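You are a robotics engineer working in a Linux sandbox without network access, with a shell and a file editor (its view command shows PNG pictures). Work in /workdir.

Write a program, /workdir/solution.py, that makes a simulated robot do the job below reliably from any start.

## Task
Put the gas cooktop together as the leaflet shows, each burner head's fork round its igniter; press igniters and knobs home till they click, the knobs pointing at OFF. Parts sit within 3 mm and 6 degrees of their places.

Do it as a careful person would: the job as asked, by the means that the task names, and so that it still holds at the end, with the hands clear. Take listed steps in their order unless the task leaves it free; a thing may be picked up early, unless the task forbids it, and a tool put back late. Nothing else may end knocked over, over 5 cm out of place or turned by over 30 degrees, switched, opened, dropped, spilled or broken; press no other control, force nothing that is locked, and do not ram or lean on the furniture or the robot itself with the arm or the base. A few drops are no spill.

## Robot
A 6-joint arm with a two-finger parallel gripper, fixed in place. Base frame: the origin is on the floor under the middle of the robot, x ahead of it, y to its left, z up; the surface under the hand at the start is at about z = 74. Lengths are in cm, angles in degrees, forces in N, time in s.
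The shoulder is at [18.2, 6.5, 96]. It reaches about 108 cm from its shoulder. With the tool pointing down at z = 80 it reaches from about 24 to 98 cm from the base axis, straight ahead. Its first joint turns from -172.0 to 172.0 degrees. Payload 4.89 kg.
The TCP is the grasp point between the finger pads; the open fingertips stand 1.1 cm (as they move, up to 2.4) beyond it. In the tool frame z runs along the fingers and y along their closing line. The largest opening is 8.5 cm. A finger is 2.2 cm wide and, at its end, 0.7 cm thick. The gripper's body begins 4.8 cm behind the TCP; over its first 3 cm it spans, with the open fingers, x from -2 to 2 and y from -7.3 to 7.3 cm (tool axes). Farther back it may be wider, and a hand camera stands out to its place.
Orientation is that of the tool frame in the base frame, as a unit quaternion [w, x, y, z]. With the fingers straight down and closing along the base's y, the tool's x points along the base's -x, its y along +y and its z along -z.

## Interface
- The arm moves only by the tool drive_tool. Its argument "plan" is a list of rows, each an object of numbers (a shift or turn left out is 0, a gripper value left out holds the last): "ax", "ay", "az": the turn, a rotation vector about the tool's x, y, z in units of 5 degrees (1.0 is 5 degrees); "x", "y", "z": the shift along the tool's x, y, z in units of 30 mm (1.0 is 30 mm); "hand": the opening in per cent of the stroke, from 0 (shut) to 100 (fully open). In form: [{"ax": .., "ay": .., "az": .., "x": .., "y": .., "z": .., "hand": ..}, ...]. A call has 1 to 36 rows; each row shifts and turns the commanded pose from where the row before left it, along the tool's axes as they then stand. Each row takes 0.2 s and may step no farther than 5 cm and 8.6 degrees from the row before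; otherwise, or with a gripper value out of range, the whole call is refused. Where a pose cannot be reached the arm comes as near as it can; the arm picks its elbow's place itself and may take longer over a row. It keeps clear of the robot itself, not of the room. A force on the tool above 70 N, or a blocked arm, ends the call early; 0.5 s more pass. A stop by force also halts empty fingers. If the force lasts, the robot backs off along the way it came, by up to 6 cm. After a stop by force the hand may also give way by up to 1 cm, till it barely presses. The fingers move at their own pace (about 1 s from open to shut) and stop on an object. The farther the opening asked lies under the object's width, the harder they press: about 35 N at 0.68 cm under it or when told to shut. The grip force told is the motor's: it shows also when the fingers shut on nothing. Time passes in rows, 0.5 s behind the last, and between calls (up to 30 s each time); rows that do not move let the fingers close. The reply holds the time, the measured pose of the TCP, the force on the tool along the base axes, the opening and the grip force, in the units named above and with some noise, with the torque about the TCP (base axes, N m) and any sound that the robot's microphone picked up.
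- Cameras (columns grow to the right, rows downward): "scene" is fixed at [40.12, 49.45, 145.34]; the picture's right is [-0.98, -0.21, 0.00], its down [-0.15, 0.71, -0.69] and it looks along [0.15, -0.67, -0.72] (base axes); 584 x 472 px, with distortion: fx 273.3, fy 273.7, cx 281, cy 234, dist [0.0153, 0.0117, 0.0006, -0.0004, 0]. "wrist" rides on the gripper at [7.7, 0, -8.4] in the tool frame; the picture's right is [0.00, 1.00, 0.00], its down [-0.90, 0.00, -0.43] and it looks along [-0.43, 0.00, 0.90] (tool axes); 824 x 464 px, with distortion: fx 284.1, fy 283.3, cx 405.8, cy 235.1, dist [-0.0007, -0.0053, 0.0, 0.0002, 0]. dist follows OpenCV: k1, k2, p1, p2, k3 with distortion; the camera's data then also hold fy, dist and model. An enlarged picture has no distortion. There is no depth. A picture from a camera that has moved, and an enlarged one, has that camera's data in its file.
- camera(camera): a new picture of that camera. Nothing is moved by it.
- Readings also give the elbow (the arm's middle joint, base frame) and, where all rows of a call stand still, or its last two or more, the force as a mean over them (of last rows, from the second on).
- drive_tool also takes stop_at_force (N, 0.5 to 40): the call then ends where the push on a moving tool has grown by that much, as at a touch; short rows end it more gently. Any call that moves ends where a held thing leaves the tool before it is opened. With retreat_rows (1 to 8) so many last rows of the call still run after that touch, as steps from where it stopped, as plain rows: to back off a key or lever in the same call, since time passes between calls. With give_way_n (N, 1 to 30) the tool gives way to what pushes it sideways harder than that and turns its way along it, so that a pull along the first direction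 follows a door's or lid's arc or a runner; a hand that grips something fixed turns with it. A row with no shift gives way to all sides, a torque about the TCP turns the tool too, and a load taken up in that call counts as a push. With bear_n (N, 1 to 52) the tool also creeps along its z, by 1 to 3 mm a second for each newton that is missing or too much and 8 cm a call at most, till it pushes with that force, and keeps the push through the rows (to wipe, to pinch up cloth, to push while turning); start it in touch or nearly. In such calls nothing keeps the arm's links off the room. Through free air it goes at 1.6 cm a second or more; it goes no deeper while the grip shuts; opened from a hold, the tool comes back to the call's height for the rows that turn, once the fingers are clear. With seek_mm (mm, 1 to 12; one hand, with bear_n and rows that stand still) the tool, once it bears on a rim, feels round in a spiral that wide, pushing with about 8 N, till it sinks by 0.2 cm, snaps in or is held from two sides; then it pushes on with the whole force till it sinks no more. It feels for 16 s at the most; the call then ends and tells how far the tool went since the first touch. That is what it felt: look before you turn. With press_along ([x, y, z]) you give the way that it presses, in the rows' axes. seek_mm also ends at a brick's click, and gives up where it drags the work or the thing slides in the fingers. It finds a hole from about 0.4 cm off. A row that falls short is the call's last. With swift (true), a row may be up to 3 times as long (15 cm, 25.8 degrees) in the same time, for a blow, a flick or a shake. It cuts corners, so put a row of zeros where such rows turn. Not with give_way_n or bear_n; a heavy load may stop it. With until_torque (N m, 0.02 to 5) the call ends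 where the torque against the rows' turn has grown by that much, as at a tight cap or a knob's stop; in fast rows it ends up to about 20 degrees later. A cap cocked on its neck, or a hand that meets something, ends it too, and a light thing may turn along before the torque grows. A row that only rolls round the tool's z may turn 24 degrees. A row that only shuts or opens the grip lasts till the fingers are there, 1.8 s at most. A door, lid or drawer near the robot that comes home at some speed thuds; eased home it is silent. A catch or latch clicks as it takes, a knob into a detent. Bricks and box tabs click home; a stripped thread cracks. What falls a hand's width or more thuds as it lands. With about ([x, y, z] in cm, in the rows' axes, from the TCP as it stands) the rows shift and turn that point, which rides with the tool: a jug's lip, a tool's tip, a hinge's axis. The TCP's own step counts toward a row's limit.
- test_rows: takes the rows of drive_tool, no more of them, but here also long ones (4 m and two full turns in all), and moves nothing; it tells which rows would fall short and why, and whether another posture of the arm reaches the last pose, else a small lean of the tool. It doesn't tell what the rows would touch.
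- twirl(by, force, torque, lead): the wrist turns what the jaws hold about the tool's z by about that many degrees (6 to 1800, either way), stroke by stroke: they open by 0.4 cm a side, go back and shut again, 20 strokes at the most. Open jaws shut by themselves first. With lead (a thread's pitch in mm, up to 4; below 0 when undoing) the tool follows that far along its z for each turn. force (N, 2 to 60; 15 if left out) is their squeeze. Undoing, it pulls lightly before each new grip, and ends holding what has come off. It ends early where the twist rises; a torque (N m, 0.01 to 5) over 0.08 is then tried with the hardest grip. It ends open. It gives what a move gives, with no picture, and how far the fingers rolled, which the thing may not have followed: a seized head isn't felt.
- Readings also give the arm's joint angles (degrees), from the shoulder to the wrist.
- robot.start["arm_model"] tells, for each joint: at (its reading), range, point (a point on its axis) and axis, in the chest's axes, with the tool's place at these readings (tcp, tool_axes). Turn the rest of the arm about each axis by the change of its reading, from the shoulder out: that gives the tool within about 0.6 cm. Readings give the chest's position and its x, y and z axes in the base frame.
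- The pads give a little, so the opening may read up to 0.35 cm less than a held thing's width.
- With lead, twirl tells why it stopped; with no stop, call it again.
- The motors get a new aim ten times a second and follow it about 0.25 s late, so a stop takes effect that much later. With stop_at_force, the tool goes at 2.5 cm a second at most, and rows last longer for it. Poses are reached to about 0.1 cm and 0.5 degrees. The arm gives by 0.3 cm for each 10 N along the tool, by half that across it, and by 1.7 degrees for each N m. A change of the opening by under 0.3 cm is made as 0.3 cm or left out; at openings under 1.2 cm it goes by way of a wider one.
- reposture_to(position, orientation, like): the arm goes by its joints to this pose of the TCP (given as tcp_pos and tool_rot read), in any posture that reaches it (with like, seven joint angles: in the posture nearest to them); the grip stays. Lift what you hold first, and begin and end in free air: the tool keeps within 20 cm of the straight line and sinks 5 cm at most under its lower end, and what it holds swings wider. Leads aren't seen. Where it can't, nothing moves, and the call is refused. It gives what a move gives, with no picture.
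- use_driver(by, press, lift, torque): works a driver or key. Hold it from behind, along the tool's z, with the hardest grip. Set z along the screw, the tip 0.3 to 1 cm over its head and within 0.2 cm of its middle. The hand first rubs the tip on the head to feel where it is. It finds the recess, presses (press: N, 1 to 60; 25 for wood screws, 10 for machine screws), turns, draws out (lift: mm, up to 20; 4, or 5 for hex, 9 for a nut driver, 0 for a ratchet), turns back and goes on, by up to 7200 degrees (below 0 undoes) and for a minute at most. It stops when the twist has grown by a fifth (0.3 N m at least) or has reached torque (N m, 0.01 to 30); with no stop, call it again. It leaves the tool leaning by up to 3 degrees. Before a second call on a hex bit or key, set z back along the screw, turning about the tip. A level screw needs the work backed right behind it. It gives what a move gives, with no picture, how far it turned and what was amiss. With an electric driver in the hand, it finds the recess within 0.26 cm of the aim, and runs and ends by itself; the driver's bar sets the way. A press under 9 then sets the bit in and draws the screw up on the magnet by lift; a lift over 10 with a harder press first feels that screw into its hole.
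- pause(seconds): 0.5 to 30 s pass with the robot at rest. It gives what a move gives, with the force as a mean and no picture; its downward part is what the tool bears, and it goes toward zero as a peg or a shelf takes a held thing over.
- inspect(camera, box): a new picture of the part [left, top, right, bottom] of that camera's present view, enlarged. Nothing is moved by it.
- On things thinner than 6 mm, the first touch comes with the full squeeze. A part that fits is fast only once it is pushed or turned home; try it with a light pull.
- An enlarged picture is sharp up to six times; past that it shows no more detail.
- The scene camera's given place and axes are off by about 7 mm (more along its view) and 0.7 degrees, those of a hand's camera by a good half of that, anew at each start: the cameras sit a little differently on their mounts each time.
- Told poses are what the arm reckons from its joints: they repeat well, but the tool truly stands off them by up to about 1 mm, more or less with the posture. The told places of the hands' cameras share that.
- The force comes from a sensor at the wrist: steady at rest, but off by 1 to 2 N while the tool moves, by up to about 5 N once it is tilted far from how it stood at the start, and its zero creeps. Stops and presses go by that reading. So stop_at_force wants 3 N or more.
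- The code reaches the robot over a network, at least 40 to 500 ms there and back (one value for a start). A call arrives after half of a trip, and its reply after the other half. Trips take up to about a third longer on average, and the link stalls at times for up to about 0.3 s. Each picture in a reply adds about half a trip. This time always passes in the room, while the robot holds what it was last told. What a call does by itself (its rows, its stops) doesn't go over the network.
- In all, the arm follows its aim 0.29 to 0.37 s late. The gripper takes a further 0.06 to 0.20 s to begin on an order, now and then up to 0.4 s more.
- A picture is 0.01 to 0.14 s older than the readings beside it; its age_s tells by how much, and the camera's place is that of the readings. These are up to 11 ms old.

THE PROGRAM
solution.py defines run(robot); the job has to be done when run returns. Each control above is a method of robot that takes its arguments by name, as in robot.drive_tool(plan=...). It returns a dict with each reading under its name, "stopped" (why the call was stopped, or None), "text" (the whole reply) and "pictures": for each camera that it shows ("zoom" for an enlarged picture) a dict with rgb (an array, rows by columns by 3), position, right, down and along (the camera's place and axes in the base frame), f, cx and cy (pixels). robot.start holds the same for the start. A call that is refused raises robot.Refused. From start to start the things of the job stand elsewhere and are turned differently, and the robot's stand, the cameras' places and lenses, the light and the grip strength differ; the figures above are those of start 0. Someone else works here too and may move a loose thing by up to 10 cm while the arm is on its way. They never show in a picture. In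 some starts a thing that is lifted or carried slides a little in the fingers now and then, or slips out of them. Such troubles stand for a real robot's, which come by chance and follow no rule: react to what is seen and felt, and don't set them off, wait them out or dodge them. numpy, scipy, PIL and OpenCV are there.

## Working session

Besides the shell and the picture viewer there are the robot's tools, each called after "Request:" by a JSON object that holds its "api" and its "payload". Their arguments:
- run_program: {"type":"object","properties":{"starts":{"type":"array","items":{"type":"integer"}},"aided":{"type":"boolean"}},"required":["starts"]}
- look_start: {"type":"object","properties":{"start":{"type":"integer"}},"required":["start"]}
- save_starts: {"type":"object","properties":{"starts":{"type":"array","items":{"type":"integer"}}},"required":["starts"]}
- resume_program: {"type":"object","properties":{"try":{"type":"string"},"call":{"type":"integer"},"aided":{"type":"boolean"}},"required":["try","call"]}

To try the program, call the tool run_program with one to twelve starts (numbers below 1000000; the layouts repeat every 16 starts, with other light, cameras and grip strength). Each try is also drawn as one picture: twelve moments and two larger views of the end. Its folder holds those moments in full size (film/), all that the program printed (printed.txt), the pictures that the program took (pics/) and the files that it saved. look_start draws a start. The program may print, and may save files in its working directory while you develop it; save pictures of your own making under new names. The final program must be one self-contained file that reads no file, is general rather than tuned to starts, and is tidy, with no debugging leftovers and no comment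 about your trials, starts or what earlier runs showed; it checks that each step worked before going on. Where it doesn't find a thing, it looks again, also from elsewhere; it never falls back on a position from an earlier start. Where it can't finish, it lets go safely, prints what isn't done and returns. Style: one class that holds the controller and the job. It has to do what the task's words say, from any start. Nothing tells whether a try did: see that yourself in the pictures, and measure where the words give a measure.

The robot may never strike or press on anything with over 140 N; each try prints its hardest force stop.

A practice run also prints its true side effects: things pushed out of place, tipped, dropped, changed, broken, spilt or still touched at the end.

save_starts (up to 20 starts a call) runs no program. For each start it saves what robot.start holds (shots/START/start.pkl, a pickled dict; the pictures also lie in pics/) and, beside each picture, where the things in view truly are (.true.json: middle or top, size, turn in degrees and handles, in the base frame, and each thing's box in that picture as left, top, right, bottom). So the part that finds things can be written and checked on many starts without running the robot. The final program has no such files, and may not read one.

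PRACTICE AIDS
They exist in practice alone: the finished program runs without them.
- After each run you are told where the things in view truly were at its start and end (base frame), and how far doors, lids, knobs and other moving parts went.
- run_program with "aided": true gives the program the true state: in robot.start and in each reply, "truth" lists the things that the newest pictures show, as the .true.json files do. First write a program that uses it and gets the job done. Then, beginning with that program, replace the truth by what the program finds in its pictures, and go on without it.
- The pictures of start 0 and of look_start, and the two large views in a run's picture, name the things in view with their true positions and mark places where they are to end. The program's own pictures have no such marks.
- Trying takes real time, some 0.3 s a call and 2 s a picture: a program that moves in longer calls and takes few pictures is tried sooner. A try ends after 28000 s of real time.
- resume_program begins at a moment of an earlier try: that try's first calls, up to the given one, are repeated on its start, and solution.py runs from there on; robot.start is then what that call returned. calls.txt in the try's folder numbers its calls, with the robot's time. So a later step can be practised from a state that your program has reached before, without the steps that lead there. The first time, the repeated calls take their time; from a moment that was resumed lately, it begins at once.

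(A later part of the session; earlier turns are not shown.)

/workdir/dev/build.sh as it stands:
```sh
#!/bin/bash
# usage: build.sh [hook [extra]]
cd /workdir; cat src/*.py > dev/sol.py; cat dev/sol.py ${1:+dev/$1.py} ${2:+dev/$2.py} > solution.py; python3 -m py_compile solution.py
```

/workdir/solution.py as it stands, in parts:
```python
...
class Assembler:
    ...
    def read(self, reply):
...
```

```bash
cd /workdir; dev/build.sh; wc solution.py; awk 'length>120' solution.py | wc -l; grep -n "^class \|^def \|^import\|^from" solution.py; grep -n "print(\|open(\|truth\|start[0-9]\|debug\|TODO" solution.py; python3 - <<'Q'
import ast,re
src=open('/workdir/solution.py').read()
t=ast.parse(src)
names=[n.name for n in ast.walk(t) if isinstance(n,(ast.FunctionDef,ast.ClassDef))]
for n in set(names):
    if len(re.findall(r'\b'+n+r'\b',src))<2: print('unused',n)
for n in t.body:
    if isinstance(n,ast.Assign):
        for x in ast.walk(n.targets[0]):
            if isinstance(x,ast.Name) and len(re.findall(r'\b'+x.id+r'\b',src))<2: print('unused const',x.id)
for f in ast.walk(t):
    if isinstance(f,ast.FunctionDef):
        st={x.id for x in ast.walk(f) if isinstance(x,ast.Name) and isinstance(x.ctx,ast.Store)}
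        ld={x.id for x in ast.walk(f) if isinstance(x,ast.Name) and isinstance(x.ctx,ast.Load)}
        u=st-ld-{'_'}
        if u: print(f.name,u)
Q
```

```text
 1875 11597 97747 solution.py
0
6:import re
7:from functools import lru_cache
8:from itertools import product
9:from types import SimpleNamespace as Record
11:import cv2
12:import numpy as np
13:from numpy.linalg import inv, norm
14:from scipy.ndimage import median_filter
15:from scipy.spatial import cKDTree
16:from scipy.spatial.transform import Rotation
23:def pose(xyz=(0, 0, 0), turn=(0, 0, 0)):
30:def spin(angle):
34:def pitch(angle):
38:def raised(matrix, height):
42:def carry(matrix, points):
46:def unit(vectors):
50:def heading(vector):
54:def between(a, b):
58:def turn_of(matrix):
62:def facing(azimuth, tilt=0.0):
72:def lathe(profile, at=(0, 0)):
76:def box(a, b, sort="block"):
80:def tube(bore, radius, low, high, bevel_in, bevel_out, at=(0, 0)):
85:def peg(radius, low, high, bevel, at=(0, 0)):
89:def ring_shape(r):
94:def head_shape(r):
100:def cap_shape(r):
105:def support_shape():
116:def hob_shape():
131:def reach_of(width):
136:def hand_shape(width):
149:def hand_points(width, tip):
183:def kind(shape, colour, radius, height, period, count=1, rest=np.eye(4)):
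225:def cast(shape, eye, rays):
257:def circle(centre, radius, gap):
263:def line(a, b, gap):
269:def edges_of(shape, eye, gap):
296:def hull_of(name):
303:def stencil_of(shape):
319:def middle_of(name):
324:def turned(stencil, period, step):
332:def aspects_of(name):
346:def tumbled(name, sight):
359:def laid_flat(name, place, level):
371:def grip(width, point, azimuth, tilt, side, cost, depth=0.0, drop=0.0):
380:def upright_grips(width, at, low, azimuths, slide, cost=0.0, drop=0.0, most=40):
390:def righting_grips(width, height, azimuths):
397:def igniter_grips():
417:def clear_of(name, grips):
453:def to_pixels(picture, points):
465:def to_rays(picture, pixels):
472:def inside(picture, pixels):
476:def sample(image, pixels):
480:def contrast(steps):
486:def edges_across(picture, pixels, normals, reach):
500:def edge_pixels(picture):
511:def brass_specks(picture, scale):
538:class Assembler:
1874:def run(robot):
1860:                print("The cooktop was not found.")
1862:            print("The robot refused a move:", refusal)
1869:            print(f"Not done: the {seat.name.removeprefix(seat.size).strip()} of the {seat.size} burner.")
1871:            print("Not done: an igniter or a knob has come unclipped and could not be pressed home again.")
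unused run
unused __init__
```

```bash
cd /workdir; cat src/d_job.py | head -330
```

```text
    # ------------------------------------------------------------ keeping track of the parts

    def missing(self):
        names = [thing.name for thing in self.things]
        return [name for name, model in KINDS.items() if names.count(name) < model.count]

    def open_seats(self):
        return [seat for seat in SEATS if not any(thing.seat is seat for thing in self.things)]

    def on_seat(self, place, seat):
        miss, period = inv(self.hob @ seat.place) @ place, KINDS[seat.name].period
        twist = abs((heading(miss[:3, 0]) + period / 2) % period - period / 2) if period else 0
        return norm(miss[:3, 3]) < 0.27 and max(between(miss[:3, 2], UP), twist) < 4.5

    def lose(self, thing):
        """Takes a part off the list, to be looked for near where it last was."""
        self.things = [other for other in self.things if other is not thing]
        self.strays.append((thing.name, thing.pose))

    def close_up(self, name, place, margin=0.8):
        points = carry(place, hull_of(name))
        return self.snap(np.vstack([points + margin * step for step in (*np.eye(3), *-np.eye(3))]))

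    def confirm(self, thing):
        """Measures a part anew from where the hand is; tells whether it is still in its place."""
        picture = self.close_up(thing.name, thing.pose)
        if thing.flat:
            place, score = self.fit_resting(picture, thing.name, thing.pose, 0.5, thing)
        else:
            place, score = self.fit_part([picture], thing.name, thing.pose, NEAR, 0.4, thing)
        if thing.seat:
            return score > SURE and self.on_seat(place, thing.seat)
        if score > SURE:
            thing.pose, thing.score = place, max(score, thing.score)
        return score > SURE

    def verify(self, thing):
        """Confirms a part from here, or else from other sides; failing that, it counts as lost."""
        def shows(*turns):
            return any(self.view(thing.pose[:3, 3], 32, turn, SLANTS) and self.confirm(thing) for turn in turns)

        if self.confirm(thing) or shows(45, -45) or (thing.seat and self.hob_has_moved() and shows(0, 45, -45)):
            return True
        self.lose(thing)
        return False

    def hob_has_moved(self):
        """Measures the cooktop anew; tells whether it stands elsewhere than it was thought to."""
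        before = self.hob
        return self.place_hob() and max(norm(((self.hob - before) @ seat.place)[:3, 3]) for seat in SEATS) > 0.06

    def enter(self, name, place, flat, score):
        """Lists a part; where that makes one too many, the loose one that showed least well is struck off."""
        thing = Record(name=name, pose=place, flat=flat, seat=None, score=score)
        self.things.append(thing)
        same = [other for other in self.things if other.name == name]
        if len(same) > KINDS[name].count:
            weakest = min((other for other in same if not other.seat), key=lambda other: other.score)
            self.things = [other for other in self.things if other is not weakest]
        return thing

    def note(self, found):
        """Has a closer look at each find, in both sizes where there are two, and lists those that bear it."""
        found = sorted(found, key=lambda entry: -entry[0])
        while found:
            _, name, place = found[0]
            near = [norm(entry[2][:3, 3] - place[:3, 3]) < 1.2 for entry in found]
            rivals = {other: entry[2] for entry, close in zip(found[::-1], near[::-1]) if close
                      for other in KINDS if other.split()[-1] == entry[1].split()[-1]}
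            found = [entry for entry, close in zip(found, near) if not close]
            if not self.vacant(place, KINDS[name].radius) or not set(rivals) & set(self.missing()):
                continue
            picture = self.close_up(max(rivals, key=lambda name: KINDS[name].radius), place, 1.0)
            fits = {name: self.fit_resting(picture, name, place, 0.4) for name, place in rivals.items()}
            name = max(fits, key=lambda name: fits[name][1])
            if fits[name][1] > SURE:
                self.enter(name, fits[name][0], True, fits[name][1])

    def examine(self, name, rough):
        """Makes out from two sides how a fallen part lies, and lists it if that holds up."""
        middle, first = carry(rough, middle_of(name)), self.close_up(name, rough, 1.5)
        guesses = self.attitudes(first, name, rough)
        side = np.cross(middle - self.arm.base, middle - self.eye(first)[:3, 3])[2]
        if not guesses or not self.view(middle, 32, np.copysign(60, -side), SLANTS):
            return False
        fit = self.triangulate([first, self.close_up(name, guesses[0], 2.5)], name, guesses)
        if fit.score < SURE:
            return False
        place = fit.place
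        thing = self.enter(name, place, False, fit.score)
        for seat in self.open_seats():
            if seat.name == name and self.on_seat(place, seat) and (not seat.clicks or id(seat) in self.clicked):
                thing.seat = seat
        for level in (self.hob[2, 3] - DECK, self.hob[2, 3]):
            flat = laid_flat(name, place, level)
            if not thing.seat and abs(flat[2, 3] - place[2, 3]) < 0.3 and between(flat[:3, 2], place[:3, 2]) < 5:
                thing.pose, thing.flat = flat, True
        return True

    def patches(self):
        spots = ((0, -19), (-36, -12), (-36, 14), (36, -12), (36, 14), (0, 18), (22, 2), (-22, 2),
                 (-52, 0), (-20, -22), (20, -22), (52, 0), (52, 24), (22, 26), (-22, 26), (-52, 24))
        return [carry(self.bench, (x, y, -DECK)) for x, y in spots]

    def survey(self):
        """Looks at one patch of the table after another until all parts are listed."""
        for point in self.patches():
            if self.missing() and self.view(point, 42):
                self.note(self.scan(self.snap(self.around(point, 19)), point, 30))

    def disturbed(self, picture, point):
        """The listed things near the point that should show in the picture and do not."""
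        doubtful = []
        for thing in self.things:
            hull = carry(thing.pose, hull_of(thing.name))
            shows = (inside(picture, to_pixels(picture, carry(inv(self.eye(picture)), hull)))
                     & ~self.hidden(picture, hull, self.screens(picture, thing)))
            if (norm(thing.pose[:2, 3] - point[:2]) < 18 and shows.mean() > 0.7
                    and self.fit_part([picture], thing.name, thing.pose, NEAR, 0.3, thing)[1] < SURE
                    and not self.confirm(thing)):
                doubtful.append(thing)
        return doubtful

    def search(self, name, last):
        """Looks for a missing part, however it may lie: at and round its last pose first, then all over."""
        self.map_heights()
        if (name in self.missing() and abs(self.headroom(carry(last, hull_of(name)), TIGHT) + 0.5) < 1
                and self.view(last[:3, 3], 32, 0, SLANTS) and self.examine(name, last)):
            return
        last = np.array([*last[:2, 3], self.hob[2, 3] - DECK])
        others = sorted([self.hob[:3, 3] - DECK * UP] + self.patches(), key=lambda point: norm(point - last))
        for point, turn in [(last, 0), (last, 50), (last, -50)] + [(point, 0) for point in others]:
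            if name not in self.missing():
                return
            if not self.view(point, 40, turn):
                continue
            picture = self.snap(self.around(point, 19))
            self.note(self.scan(picture, point, 30))
            doubtful = self.disturbed(picture, point) if turn == 0 else []
            if name in self.missing():
                tried = []
                for fit in self.scan_fallen(picture, name, point, 24):
                    middle = carry(fit.place, middle_of(name))
                    if len(tried) < 3 and all(norm(middle[:2] - other[:2]) > 2 for other in tried):
                        if (not tried or self.travel(picture.tool)) and self.examine(name, fit.place):
                            break
                        tried.append(middle)
            for thing in doubtful:
                self.verify(thing)

    # ------------------------------------------------------------ choosing a hold

    def holds(self, name, place, grips, seated=False):
        """The ways to have the hand on a part at that place, one for each grip that serves; best first."""
        turns, found = np.arange(0, 360, KINDS[name].period or 15), []
        for hold in grips:
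            choices = []
            for turn in turns:
                tool = raised(place, hold.drop * seated) @ spin(turn) @ hold.tool @ inv(self.fingers)
                slope = abs(tool[2, 1])
                if tool[2, 2] > -0.5 or slope > 0.45:
                    continue
                arm = self.posture(tool)
                shut = carry(tool @ self.fingers, hand_points(hold.width, reach_of(hold.width))[0])
                if not (arm.fits and self.posture(raised(tool, 9)).fits) or self.headroom(shut, TIGHT) < 0:
                    continue
                strain = (abs(arm.roll) / 200) ** 2 + max(0, 30 - arm.bend) / 15 + 3 * slope
                for play in ((0.9, 0.5) if seated else (1.8, 1.0, 0.6)):
                    opening = min(8.4, max(1.7, hold.width + play))
                    cost = self.crowding(tool, hand_points(opening, reach_of(hold.width))) + strain + 0.3 / play
                    if cost < np.inf and slope < play / 4:
                        choices.append(Record(cost=cost, turn=turn, opening=opening, grip=hold))
            found += sorted(choices, key=lambda choice: choice.cost)[:1]
        return sorted(found, key=lambda choice: choice.cost + choice.grip.cost)

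    def pair(self, sources, targets):
        """The cheapest grip that serves at both ends; one that has failed costs more."""
        pairs = [Record(cost=a.cost + b.cost + a.grip.cost + 1.5 * self.failed.count(id(a.grip)), source=a, target=b)
                 for a, b in product(sources, targets) if a.grip is b.grip]
        return min(pairs, key=lambda pair: pair.cost, default=Record(cost=np.inf))

    def inland(self, point):
        """How far a point lies within the area that the parts have shown to be table."""
        outline = cv2.convexHull(self.ground[:, :2].astype(np.float32))
        return cv2.pointPolygonTest(outline, (float(point[0]), float(point[1])), True)

    def free_spots(self, thing, margin):
        """Places on the table, among the parts, where this one could be put down; nearest first."""
        room, spots = KINDS[thing.name].radius + margin, []
        grid = [carry(self.bench, (x, y, -DECK)) for x, y in product(range(-48, 49, 2), range(-24, 13, 2))]
        for spot in sorted(grid, key=lambda spot: norm(spot - thing.pose[:3, 3])):
            if (self.inland(spot) > 0.3 and all(norm(spot - other) > 4 for other in spots)
                    and self.headroom(np.vstack([self.around(spot, room * k / 3) for k in (1, 2, 3)]), WIDE) > -0.1):
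                spots.append(spot)
        return spots[:25]

    def stopovers(self, thing, sources, targets):
        """For one free spot after another, the plans to lay the part there and take it anew."""
        model = KINDS[thing.name]
        grips = list({id(choice.grip): choice.grip for choice in sources[:30] + targets[:30]}.values())
        for spot in self.free_spots(thing, 1.5):
            plans = []
            for turn in range(0, model.period or 1 + 359 * (model.rest[2, 2] < 0.5), 30):
                goal = pose(spot, (0, 0, turn)) @ model.rest
                stops = self.holds(thing.name, goal, grips)
                plan = self.pair(sources, stops)
                plan.cost = 1.5 + 0.5 * plan.cost + self.pair(stops, targets).cost
                plan.goal, plan.seat, plan.topples = goal, None, False
                plans.append(plan)
            yield plans

    def rightings(self, thing, sources):
        """Likewise, to turn a fallen part as far upright as the hand can, and let it settle."""
        for spot in self.free_spots(thing, 2.5):
            plans = []
            for source, lean, azimuth in product(sources[:20], (15, 30, 45, 55, 63), range(0, 360, 30)):
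                tilt = source.grip.tilt - np.copysign(lean, source.grip.tilt)
                if 25 < abs(tilt) < 59:
                    goal = facing(azimuth, tilt) @ inv(source.grip.tool)
                    hull = carry(goal, hull_of(thing.name))
                    goal = pose(spot - (*hull.mean(0)[:2], hull[:, 2].min())) @ goal
                    plan = self.pair([source], self.holds(thing.name, goal, [source.grip]))
                    plan.cost += lean / 15
                    plan.goal, plan.seat, plan.topples = goal, None, True
                    plans.append(plan)
            yield plans

    @staticmethod
    def cheapest(best, batches, enough):
        for plans in batches:
            best = min([best] + plans, key=lambda plan: plan.cost)
            if best.cost < enough:
                break
            enough += 0.25
        return best

    def plan(self, thing, seat):
        """How to take the part and where to: its seat, or else a place for taking it anew."""
        self.map_heights(thing)
        goal, grips = self.hob @ seat.place, GRIPS[thing.name]
        sources = self.holds(thing.name, thing.pose, grips)
        targets = self.holds(thing.name, goal, [hold for hold in grips if not hold.righting], True)
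        best = self.pair(sources, targets)
        best.goal, best.seat, best.topples = goal, seat, False
        if best.cost > 2.5 and sources and targets:
            best = self.cheapest(best, self.stopovers(thing, sources, targets), 3)
        if best.cost == np.inf:
            best = self.cheapest(best, self.rightings(thing, [s for s in sources if s.grip.righting]), 5)
        return best

    def slides(self, thing, shift):
        """Whether nothing is in the way of a part that is shifted over the top it lies on."""
        middle = middle_of(thing.name)
        core = carry(thing.pose, middle + (hull_of(thing.name) - middle) * (1 - 0.2 / KINDS[thing.name].radius))
        return all(self.headroom(core + share * shift, TIGHT) > -0.15 for share in np.linspace(0.1, 1, 10))

    def way_out(self, thing):
        """For a part on its side with no room round it: where to set the shut fingertips on it, and its roll."""
        hull, axis = carry(thing.pose, hull_of(thing.name)), thing.pose[:3, 2]
        top = hull[hull[:, 2] > hull[:, 2].max() - 0.05].mean(0)
        tips, reach = hand_points(0, reach_of(0)), reach_of(0)
        ways = sorted((sign * unit(np.cross(axis, UP)) for sign in (1, -1) if abs(axis[2]) < 0.3),
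                      key=lambda way: -self.inland(top + way))
        for length, way in product((1, 1.5, 2, 3, 4, 6), ways):
            if not (self.slides(thing, length * way)
                    and self.holds(thing.name, pose(length * way) @ thing.pose, GRIPS[thing.name])):
                continue
            for tilt, back, aside, turn in product((0, 15, -15), (0.6, 0.3, 0, -0.3), (0, 0.35, -0.35), (0, 180)):
                tool = pose(top - back * way) @ facing(heading(way) + turn, tilt) @ pose((0, aside, -reach))
                tool, roll = tool @ inv(self.fingers), pose(min(length, 0.9 + back) * way)
                if all(self.possible(stop) and self.crowding(stop, tips) < np.inf
                       for stop in (tool, roll @ tool, roll @ roll @ tool)):
                    return Record(offset=tool[:3, 3] - thing.pose[:3, 3], tool=tool, roll=roll)
        return None

    # ------------------------------------------------------------ taking and setting down

    def roll_out(self, thing):
        """Rolls a part towards where it can be taken; tells whether there was a way to try."""
        self.map_heights(thing)
        way = self.way_out(thing)
        if way is None or not self.travel(raised(way.tool, 7)):
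            return False
        if self.verify(thing) and self.travel(raised(way.tool, 7)):
            way.tool[:3, 3] = thing.pose[:3, 3] + way.offset
            self.set_fingers(0)
            if self.descend(way.tool, (3, 0.7), step=0.5, stop_at_force=5):
                self.descend(way.tool, (-0.6,), step=0.1, stop_at_force=3)
                self.bear(3, path=self.leg(self.aim, way.roll @ way.roll @ self.aim, 0.15))
                self.move(raised(self.aim, 0.6), step=0.1)
            self.rise(7)
            self.set_fingers(8.5)
            thing.pose = way.roll @ thing.pose
            self.lose(thing)
        return True

    def tow(self, thing):
        """Draws a part that lies too far off to be lifted nearer; tells whether there was a way to try."""
        home = (self.arm.base - thing.pose[:3, 3])[:2]
        if thing.name not in TOWING_GRIPS or norm(home) < self.arm.upper + self.arm.fore + self.arm.hand / 2:
            return False
        self.map_heights(thing)
        choices = self.holds(thing.name, thing.pose, TOWING_GRIPS[thing.name])
        for length, swerve in product((6, 3), (0, 20, -20, 40, -40, 60, -60)):
            shift = length * spin(heading(home) + swerve)[:3, 0]
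            if choices and self.slides(thing, shift):
                if self.take(thing, choices[0]):
                    self.move(pose(shift) @ self.aim, step=0.4, stop_at_force=15)
                    if self.holding():
                        self.let_go(choices[0].opening)
                        self.lose(thing)
                return True
        return False

    def take(self, thing, choice):
        """Picks a part up; tells whether it is in the hand."""
        thing.pose = thing.pose @ spin(choice.turn)
        hold = choice.grip.tool @ inv(self.fingers)
        hover = raised(thing.pose @ hold, 7)
        if not self.travel(hover):
            self.failed.append(id(choice.grip))
            return False
        if not self.verify(thing) or norm(turn_of(inv(hover) @ thing.pose @ hold)) > 20:
            return False
        if norm((self.tool - hover)[:3, 3]) > 1 and not self.travel(hover):
            return False
        self.set_fingers(choice.opening)
        target = thing.pose @ hold
        if self.move(raised(target, 5), step=1.0) and self.descend(target, (1.5, 0), step=0.5, stop_at_force=5):
```

```bash
cd /workdir; cat src/d_job.py | tail -n +331
```

```text
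            self.set_fingers(0)
            if max(0.2, choice.grip.width - 0.55) < self.width < choice.grip.width + 0.3:
                thing.in_hand = inv(self.tool) @ thing.pose
                thing.in_hand[1, 3] = inv(hold)[1, 3]
                thing.grip, thing.taken_at, self.held = choice.grip, self.tool, thing
                return True
            self.set_fingers(choice.opening)
        self.rise(7)
        self.set_fingers(8.5)
        self.failed.append(id(choice.grip))
        self.lose(thing)
        return False

    def holding(self):
        """Whether the part is still in the hand; one that has slipped out counts as lost."""
        thing = self.held
        if thing is not None and ("left the tool" in str(self.reply["stopped"])
                                  or self.width < max(0.2, thing.grip.width - 0.55)):
            self.let_go(thing.grip.width + 0.8)
            self.lose(thing)
        return self.held is not None

    def gauge(self):
        """Measures how the part sits in the fingers, where it may have slid."""
        thing = self.held
        for margin, spread, reach in ((0.8, NEAR, 0.4), (2.0, (0.4, 0.05, 0.4, 2, 7, 3), 1.5)):
            picture = self.close_up(thing.name, self.tool @ thing.in_hand, margin)
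            guess = picture.tool @ thing.in_hand
            pads = picture.tool @ pose((0, 0, reach_of(self.width) - 0.5))
            place, score = self.fit_part([picture], thing.name, guess, spread, reach, thing,
                                         None if spread is NEAR else pads)
            if spread is not NEAR:
                place, score = self.fit_part([picture], thing.name, place, NEAR, 0.3, thing)
            if score > SURE + 0.2 * (spread is NEAR):
                thing.in_hand = inv(picture.tool) @ place
                return True
        return False

    @staticmethod
    def askew(thing):
        """By how much a held part has turned in the fingers."""
        return norm(turn_of(thing.in_hand @ thing.grip.tool))

    def sight_hob(self, point):
        """How far the cooktop seems shifted from here, near a point on it; None if it is not there."""
        picture = self.snap(self.around(point, 9))
        place, quality = self.fit([(picture, self.screens(picture, HOB))], HOB, self.hob,
                                  (0.1, 0.1, 0.02, 0, 0, 0.15), 0.35, pose(point))
        return place @ inv(self.hob) if quality.inner > 0.5 else None

    def let_go(self, opening):
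        thing = self.held
        thing.pose, thing.flat, self.held = self.tool @ thing.in_hand, False, None
        self.set_fingers(opening)
        self.rise(7)
        self.set_fingers(8.5)

    def bear(self, force, seek=0, path=()):
        """Pushes straight down with that force, feeling round for a hole or going along a path if given."""
        options = {"seek_mm": seek} if seek else {}
        self.drive([self.aim] * (8 if force < 10 else 12) + list(path), bear_n=force,
                   press_along=(-self.aim[2, :3]).tolist(), **options)

    def ease(self, force):
        """Takes that push off again."""
        self.move(raised(self.aim, 0.02 * force))

    def press_home(self, forces):
        """Pushes harder and harder until the part clicks."""
        for force in forces:
            self.bear(force)
            if not self.holding():
                return False
            self.read(self.robot.pause(seconds=0.5))
            if "snap" in self.sounds:
                break
        self.ease(force)
        return "snap" in self.sounds

    def press_again(self, thing):
        """Tells whether a seated part clicked anew; None if it could not be taken hold of."""
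        self.map_heights(thing)
        grips = [hold for hold in GRIPS[thing.name] if not hold.righting]
        choices = self.holds(thing.name, raised(thing.pose, -0.3), grips)
        choice = min(choices, key=lambda choice: self.failed.count(id(choice.grip)), default=None)
        if choice is None or not self.take(thing, choice):
            return None
        self.sounds = []
        clicked = self.press_home((14, 24))
        if self.holding():
            self.let_go(choice.opening)
            thing.pose = self.hob @ thing.seat.place
        return clicked

    def mend(self, pop):
        """Something has come unclipped: presses the parts that click, nearest first; tells whether that is settled."""
        clipped = [thing for thing in self.things if thing.seat and thing.seat.clicks]
        for thing in sorted(clipped, key=lambda thing: norm(thing.pose[:3, 3] - pop.place)):
            if id(thing) not in pop.ruled_out:
                clicked = self.press_again(thing)
                if clicked:
                    return True
                if clicked is not None:
                    pop.ruled_out.append(id(thing))
        return all(id(thing) in pop.ruled_out for thing in clipped)

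    def lower(self, goal, seat, feel):
        """Lowers the held part until it stands, feeling for the way in if allowed; tells whether it is down."""
        target = goal @ inv(self.held.in_hand)
        drop, entry = (self.held.grip.drop, seat.entry) if seat else (0, 0.3)
        slack = drop + (0.5 if not seat else entry / 2 if seat.clicks else 0.2)
        self.sounds = []
        if not (self.possible(target) and self.descend(target, (entry + 0.7, entry + 0.3), step=0.4, stop_at_force=6)):
            return False
        self.descend(target, [drop - 0.05 if drop else -0.25], step=0.12, stop_at_force=4)
        pushed = 0
        for force, seek in ((5, 0), (8, 3))[:1 + feel]:
            if seat and self.holding() and self.tool[2, 3] - target[2, 3] > slack:
                self.bear(force, seek)
                pushed = 0 if self.reply["stopped"] else force
        if not self.holding() or (seat and "pop" in self.sounds) or self.tool[2, 3] - target[2, 3] > slack:
            return False
        if seat and seat.clicks:
            return self.press_home((14, 22, 32, 42))
        if pushed:
            self.ease(pushed)
        return True

    def set_down(self, plan):
        """Takes the held part to the plan's goal and lets it go there; tells whether that worked."""
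        thing, seat = self.held, plan.seat
        self.sounds, self.blocked = [], False
        for attempt in range(3):
            goal = (self.hob @ seat.place if seat else plan.goal) @ spin(plan.target.turn)
            hover = raised(goal, (seat.entry if seat else 0.3) + 1.0)
            arrived = self.travel(hover @ inv(thing.in_hand))
            if self.holding() and arrived:
                shift = self.sight_hob(goal[:3, 3]) if seat else np.eye(4)
                if shift is None and attempt == 0:
                    self.place_hob()
                else:
                    goal = goal if shift is None else shift @ goal
                    self.gauge()
                    feel = attempt == 2 or bool(seat and seat.clicks)
                    if self.askew(thing) <= 18 and self.lower(goal, seat, feel) and self.holding():
                        self.let_go(plan.target.opening)
                        thing.pose, thing.flat, thing.seat = goal, seat is None, seat
                        return True
            if self.holding():
                self.rise(3)
            if not self.holding() or self.blocked or (seat and "pop" in self.sounds) or self.askew(thing) > 18:
                break
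        return False

    def put_back(self):
        """Sets the held part down, however it now sits in the fingers, where it was taken."""
        thing = self.held
        self.map_heights()
        sag = max(0, -self.headroom(carry(thing.taken_at @ thing.in_hand, hull_of(thing.name)), SUNK))
        self.travel(raised(thing.taken_at, 2 + sag))
        if self.holding():
            self.move(raised(self.aim, thing.taken_at[2, 3] - self.aim[2, 3]), step=0.3, stop_at_force=6)
            self.let_go(thing.grip.width + 0.8)
            self.lose(thing)

    # ------------------------------------------------------------ the job

    def advance(self, seat):
        """Brings a part one move nearer to the seat; tells whether there was a way to try."""
        if not any(thing.name == seat.name and not thing.seat for thing in self.things):
            self.search(seat.name, self.hob @ seat.place)
        loose = [thing for thing in self.things if thing.name == seat.name and not thing.seat]
        for thing in sorted(loose, key=lambda thing: norm((thing.pose - self.hob @ seat.place)[:3, 3])):
            plan = self.plan(thing, seat)
            if plan.cost == np.inf:
                if self.tow(thing):
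                    return True
                continue
            if not self.take(thing, plan.source):
                return True
            self.clicked = [key for key in self.clicked if key != id(seat)]
            if not self.set_down(plan):
                if self.held is not None:
                    self.failed.append(id(thing.grip))
                    self.put_back()
            elif plan.topples:
                self.lose(thing)
            elif plan.seat:
                self.clicked.append(id(seat))
                self.verify(thing)
            return True
        if any(self.roll_out(thing) for thing in loose):
            return True
        for thing in loose:
            self.lose(thing)
        return False

    def place_hob(self):
        return self.find_hob() and self.calibrate()

    def prepare(self):
        """Finds the cooktop, the leaflet and the parts, and measures the hand and its camera."""
        self.set_fingers(8.5)
        if not self.find_hob():
            return False
        self.bench = min((self.hob @ spin(turn) for turn in (0, 90, 180, 270)),
                         key=lambda frame: between(frame[:3, 1], self.hob[:3, 3] - self.arm.base))
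        self.find_leaflet()
        if not (self.calibrate() or self.place_hob()):
            return False
        self.bench[2, 3] = self.hob[2, 3]
        self.find_fingers()
        self.survey()
        self.strays = [(name, pose(self.patches()[0] + 10 * UP)) for name in self.missing() if name in GRIPS]
        self.ground = np.array([self.hob[:3, 3]] + [thing.pose[:3, 3] for thing in self.things])
        return True

    def review(self):
        """Looks the finished cooktop over; tells whether all parts still sit in their places."""
        for burner in BURNERS:
            self.view(carry(self.hob, (burner.centre[0], 0, 1)), 34, tilts=SLANTS)
            for thing in list(self.things):
                if thing.seat and thing.seat.size == burner.size:
                    self.verify(thing)
        return not self.open_seats()

    def assemble(self):
        moves, dead_ends, reviews = [], 0, 0
        for _ in range(70):
            for _ in range(6):
                if self.strays:
                    self.search(*self.strays.pop(0))
            pops, self.pops = self.pops, []
            unsettled = [pop for pop in pops if not self.mend(pop)]
            self.pops += unsettled
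            if not self.open_seats():
                reviews += 1
                if self.review() and (reviews > 3 or not self.pops):
                    return
                continue
            seat = self.open_seats()[0]
            moves.append(id(seat))
            if moves.count(id(seat)) == 1:
                self.failed, dead_ends = [], 0
            if moves.count(id(seat)) % 5 == 0:
                self.place_hob()
            dead_ends += not self.advance(seat)
            if dead_ends > 2 or moves.count(id(seat)) > 14:
                return

    def work(self):
        try:
            if self.prepare():
                self.assemble()
            else:
                print("The cooktop was not found.")
        except self.robot.Refused as refusal:
            print("The robot refused a move:", refusal)
            self.aim = self.tool.copy()
            if self.held is not None:
                self.put_back()
        if self.bench is not None:
            self.view(self.hob[:3, 3], 42)
        for seat in self.open_seats():
            print(f"Not done: the {seat.name.removeprefix(seat.size).strip()} of the {seat.size} burner.")
        if self.pops:
            print("Not done: an igniter or a knob has come unclipped and could not be pressed home again.")


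def run(robot):
    Assembler(robot).work()
```

```bash
cd /workdir; md5sum solution.py | tee dev/final.md5; cp solution.py dev/final_candidate_1.py
```

```text
3e78ed2987b0261eb90aa885783bd1a8  solution.py
```

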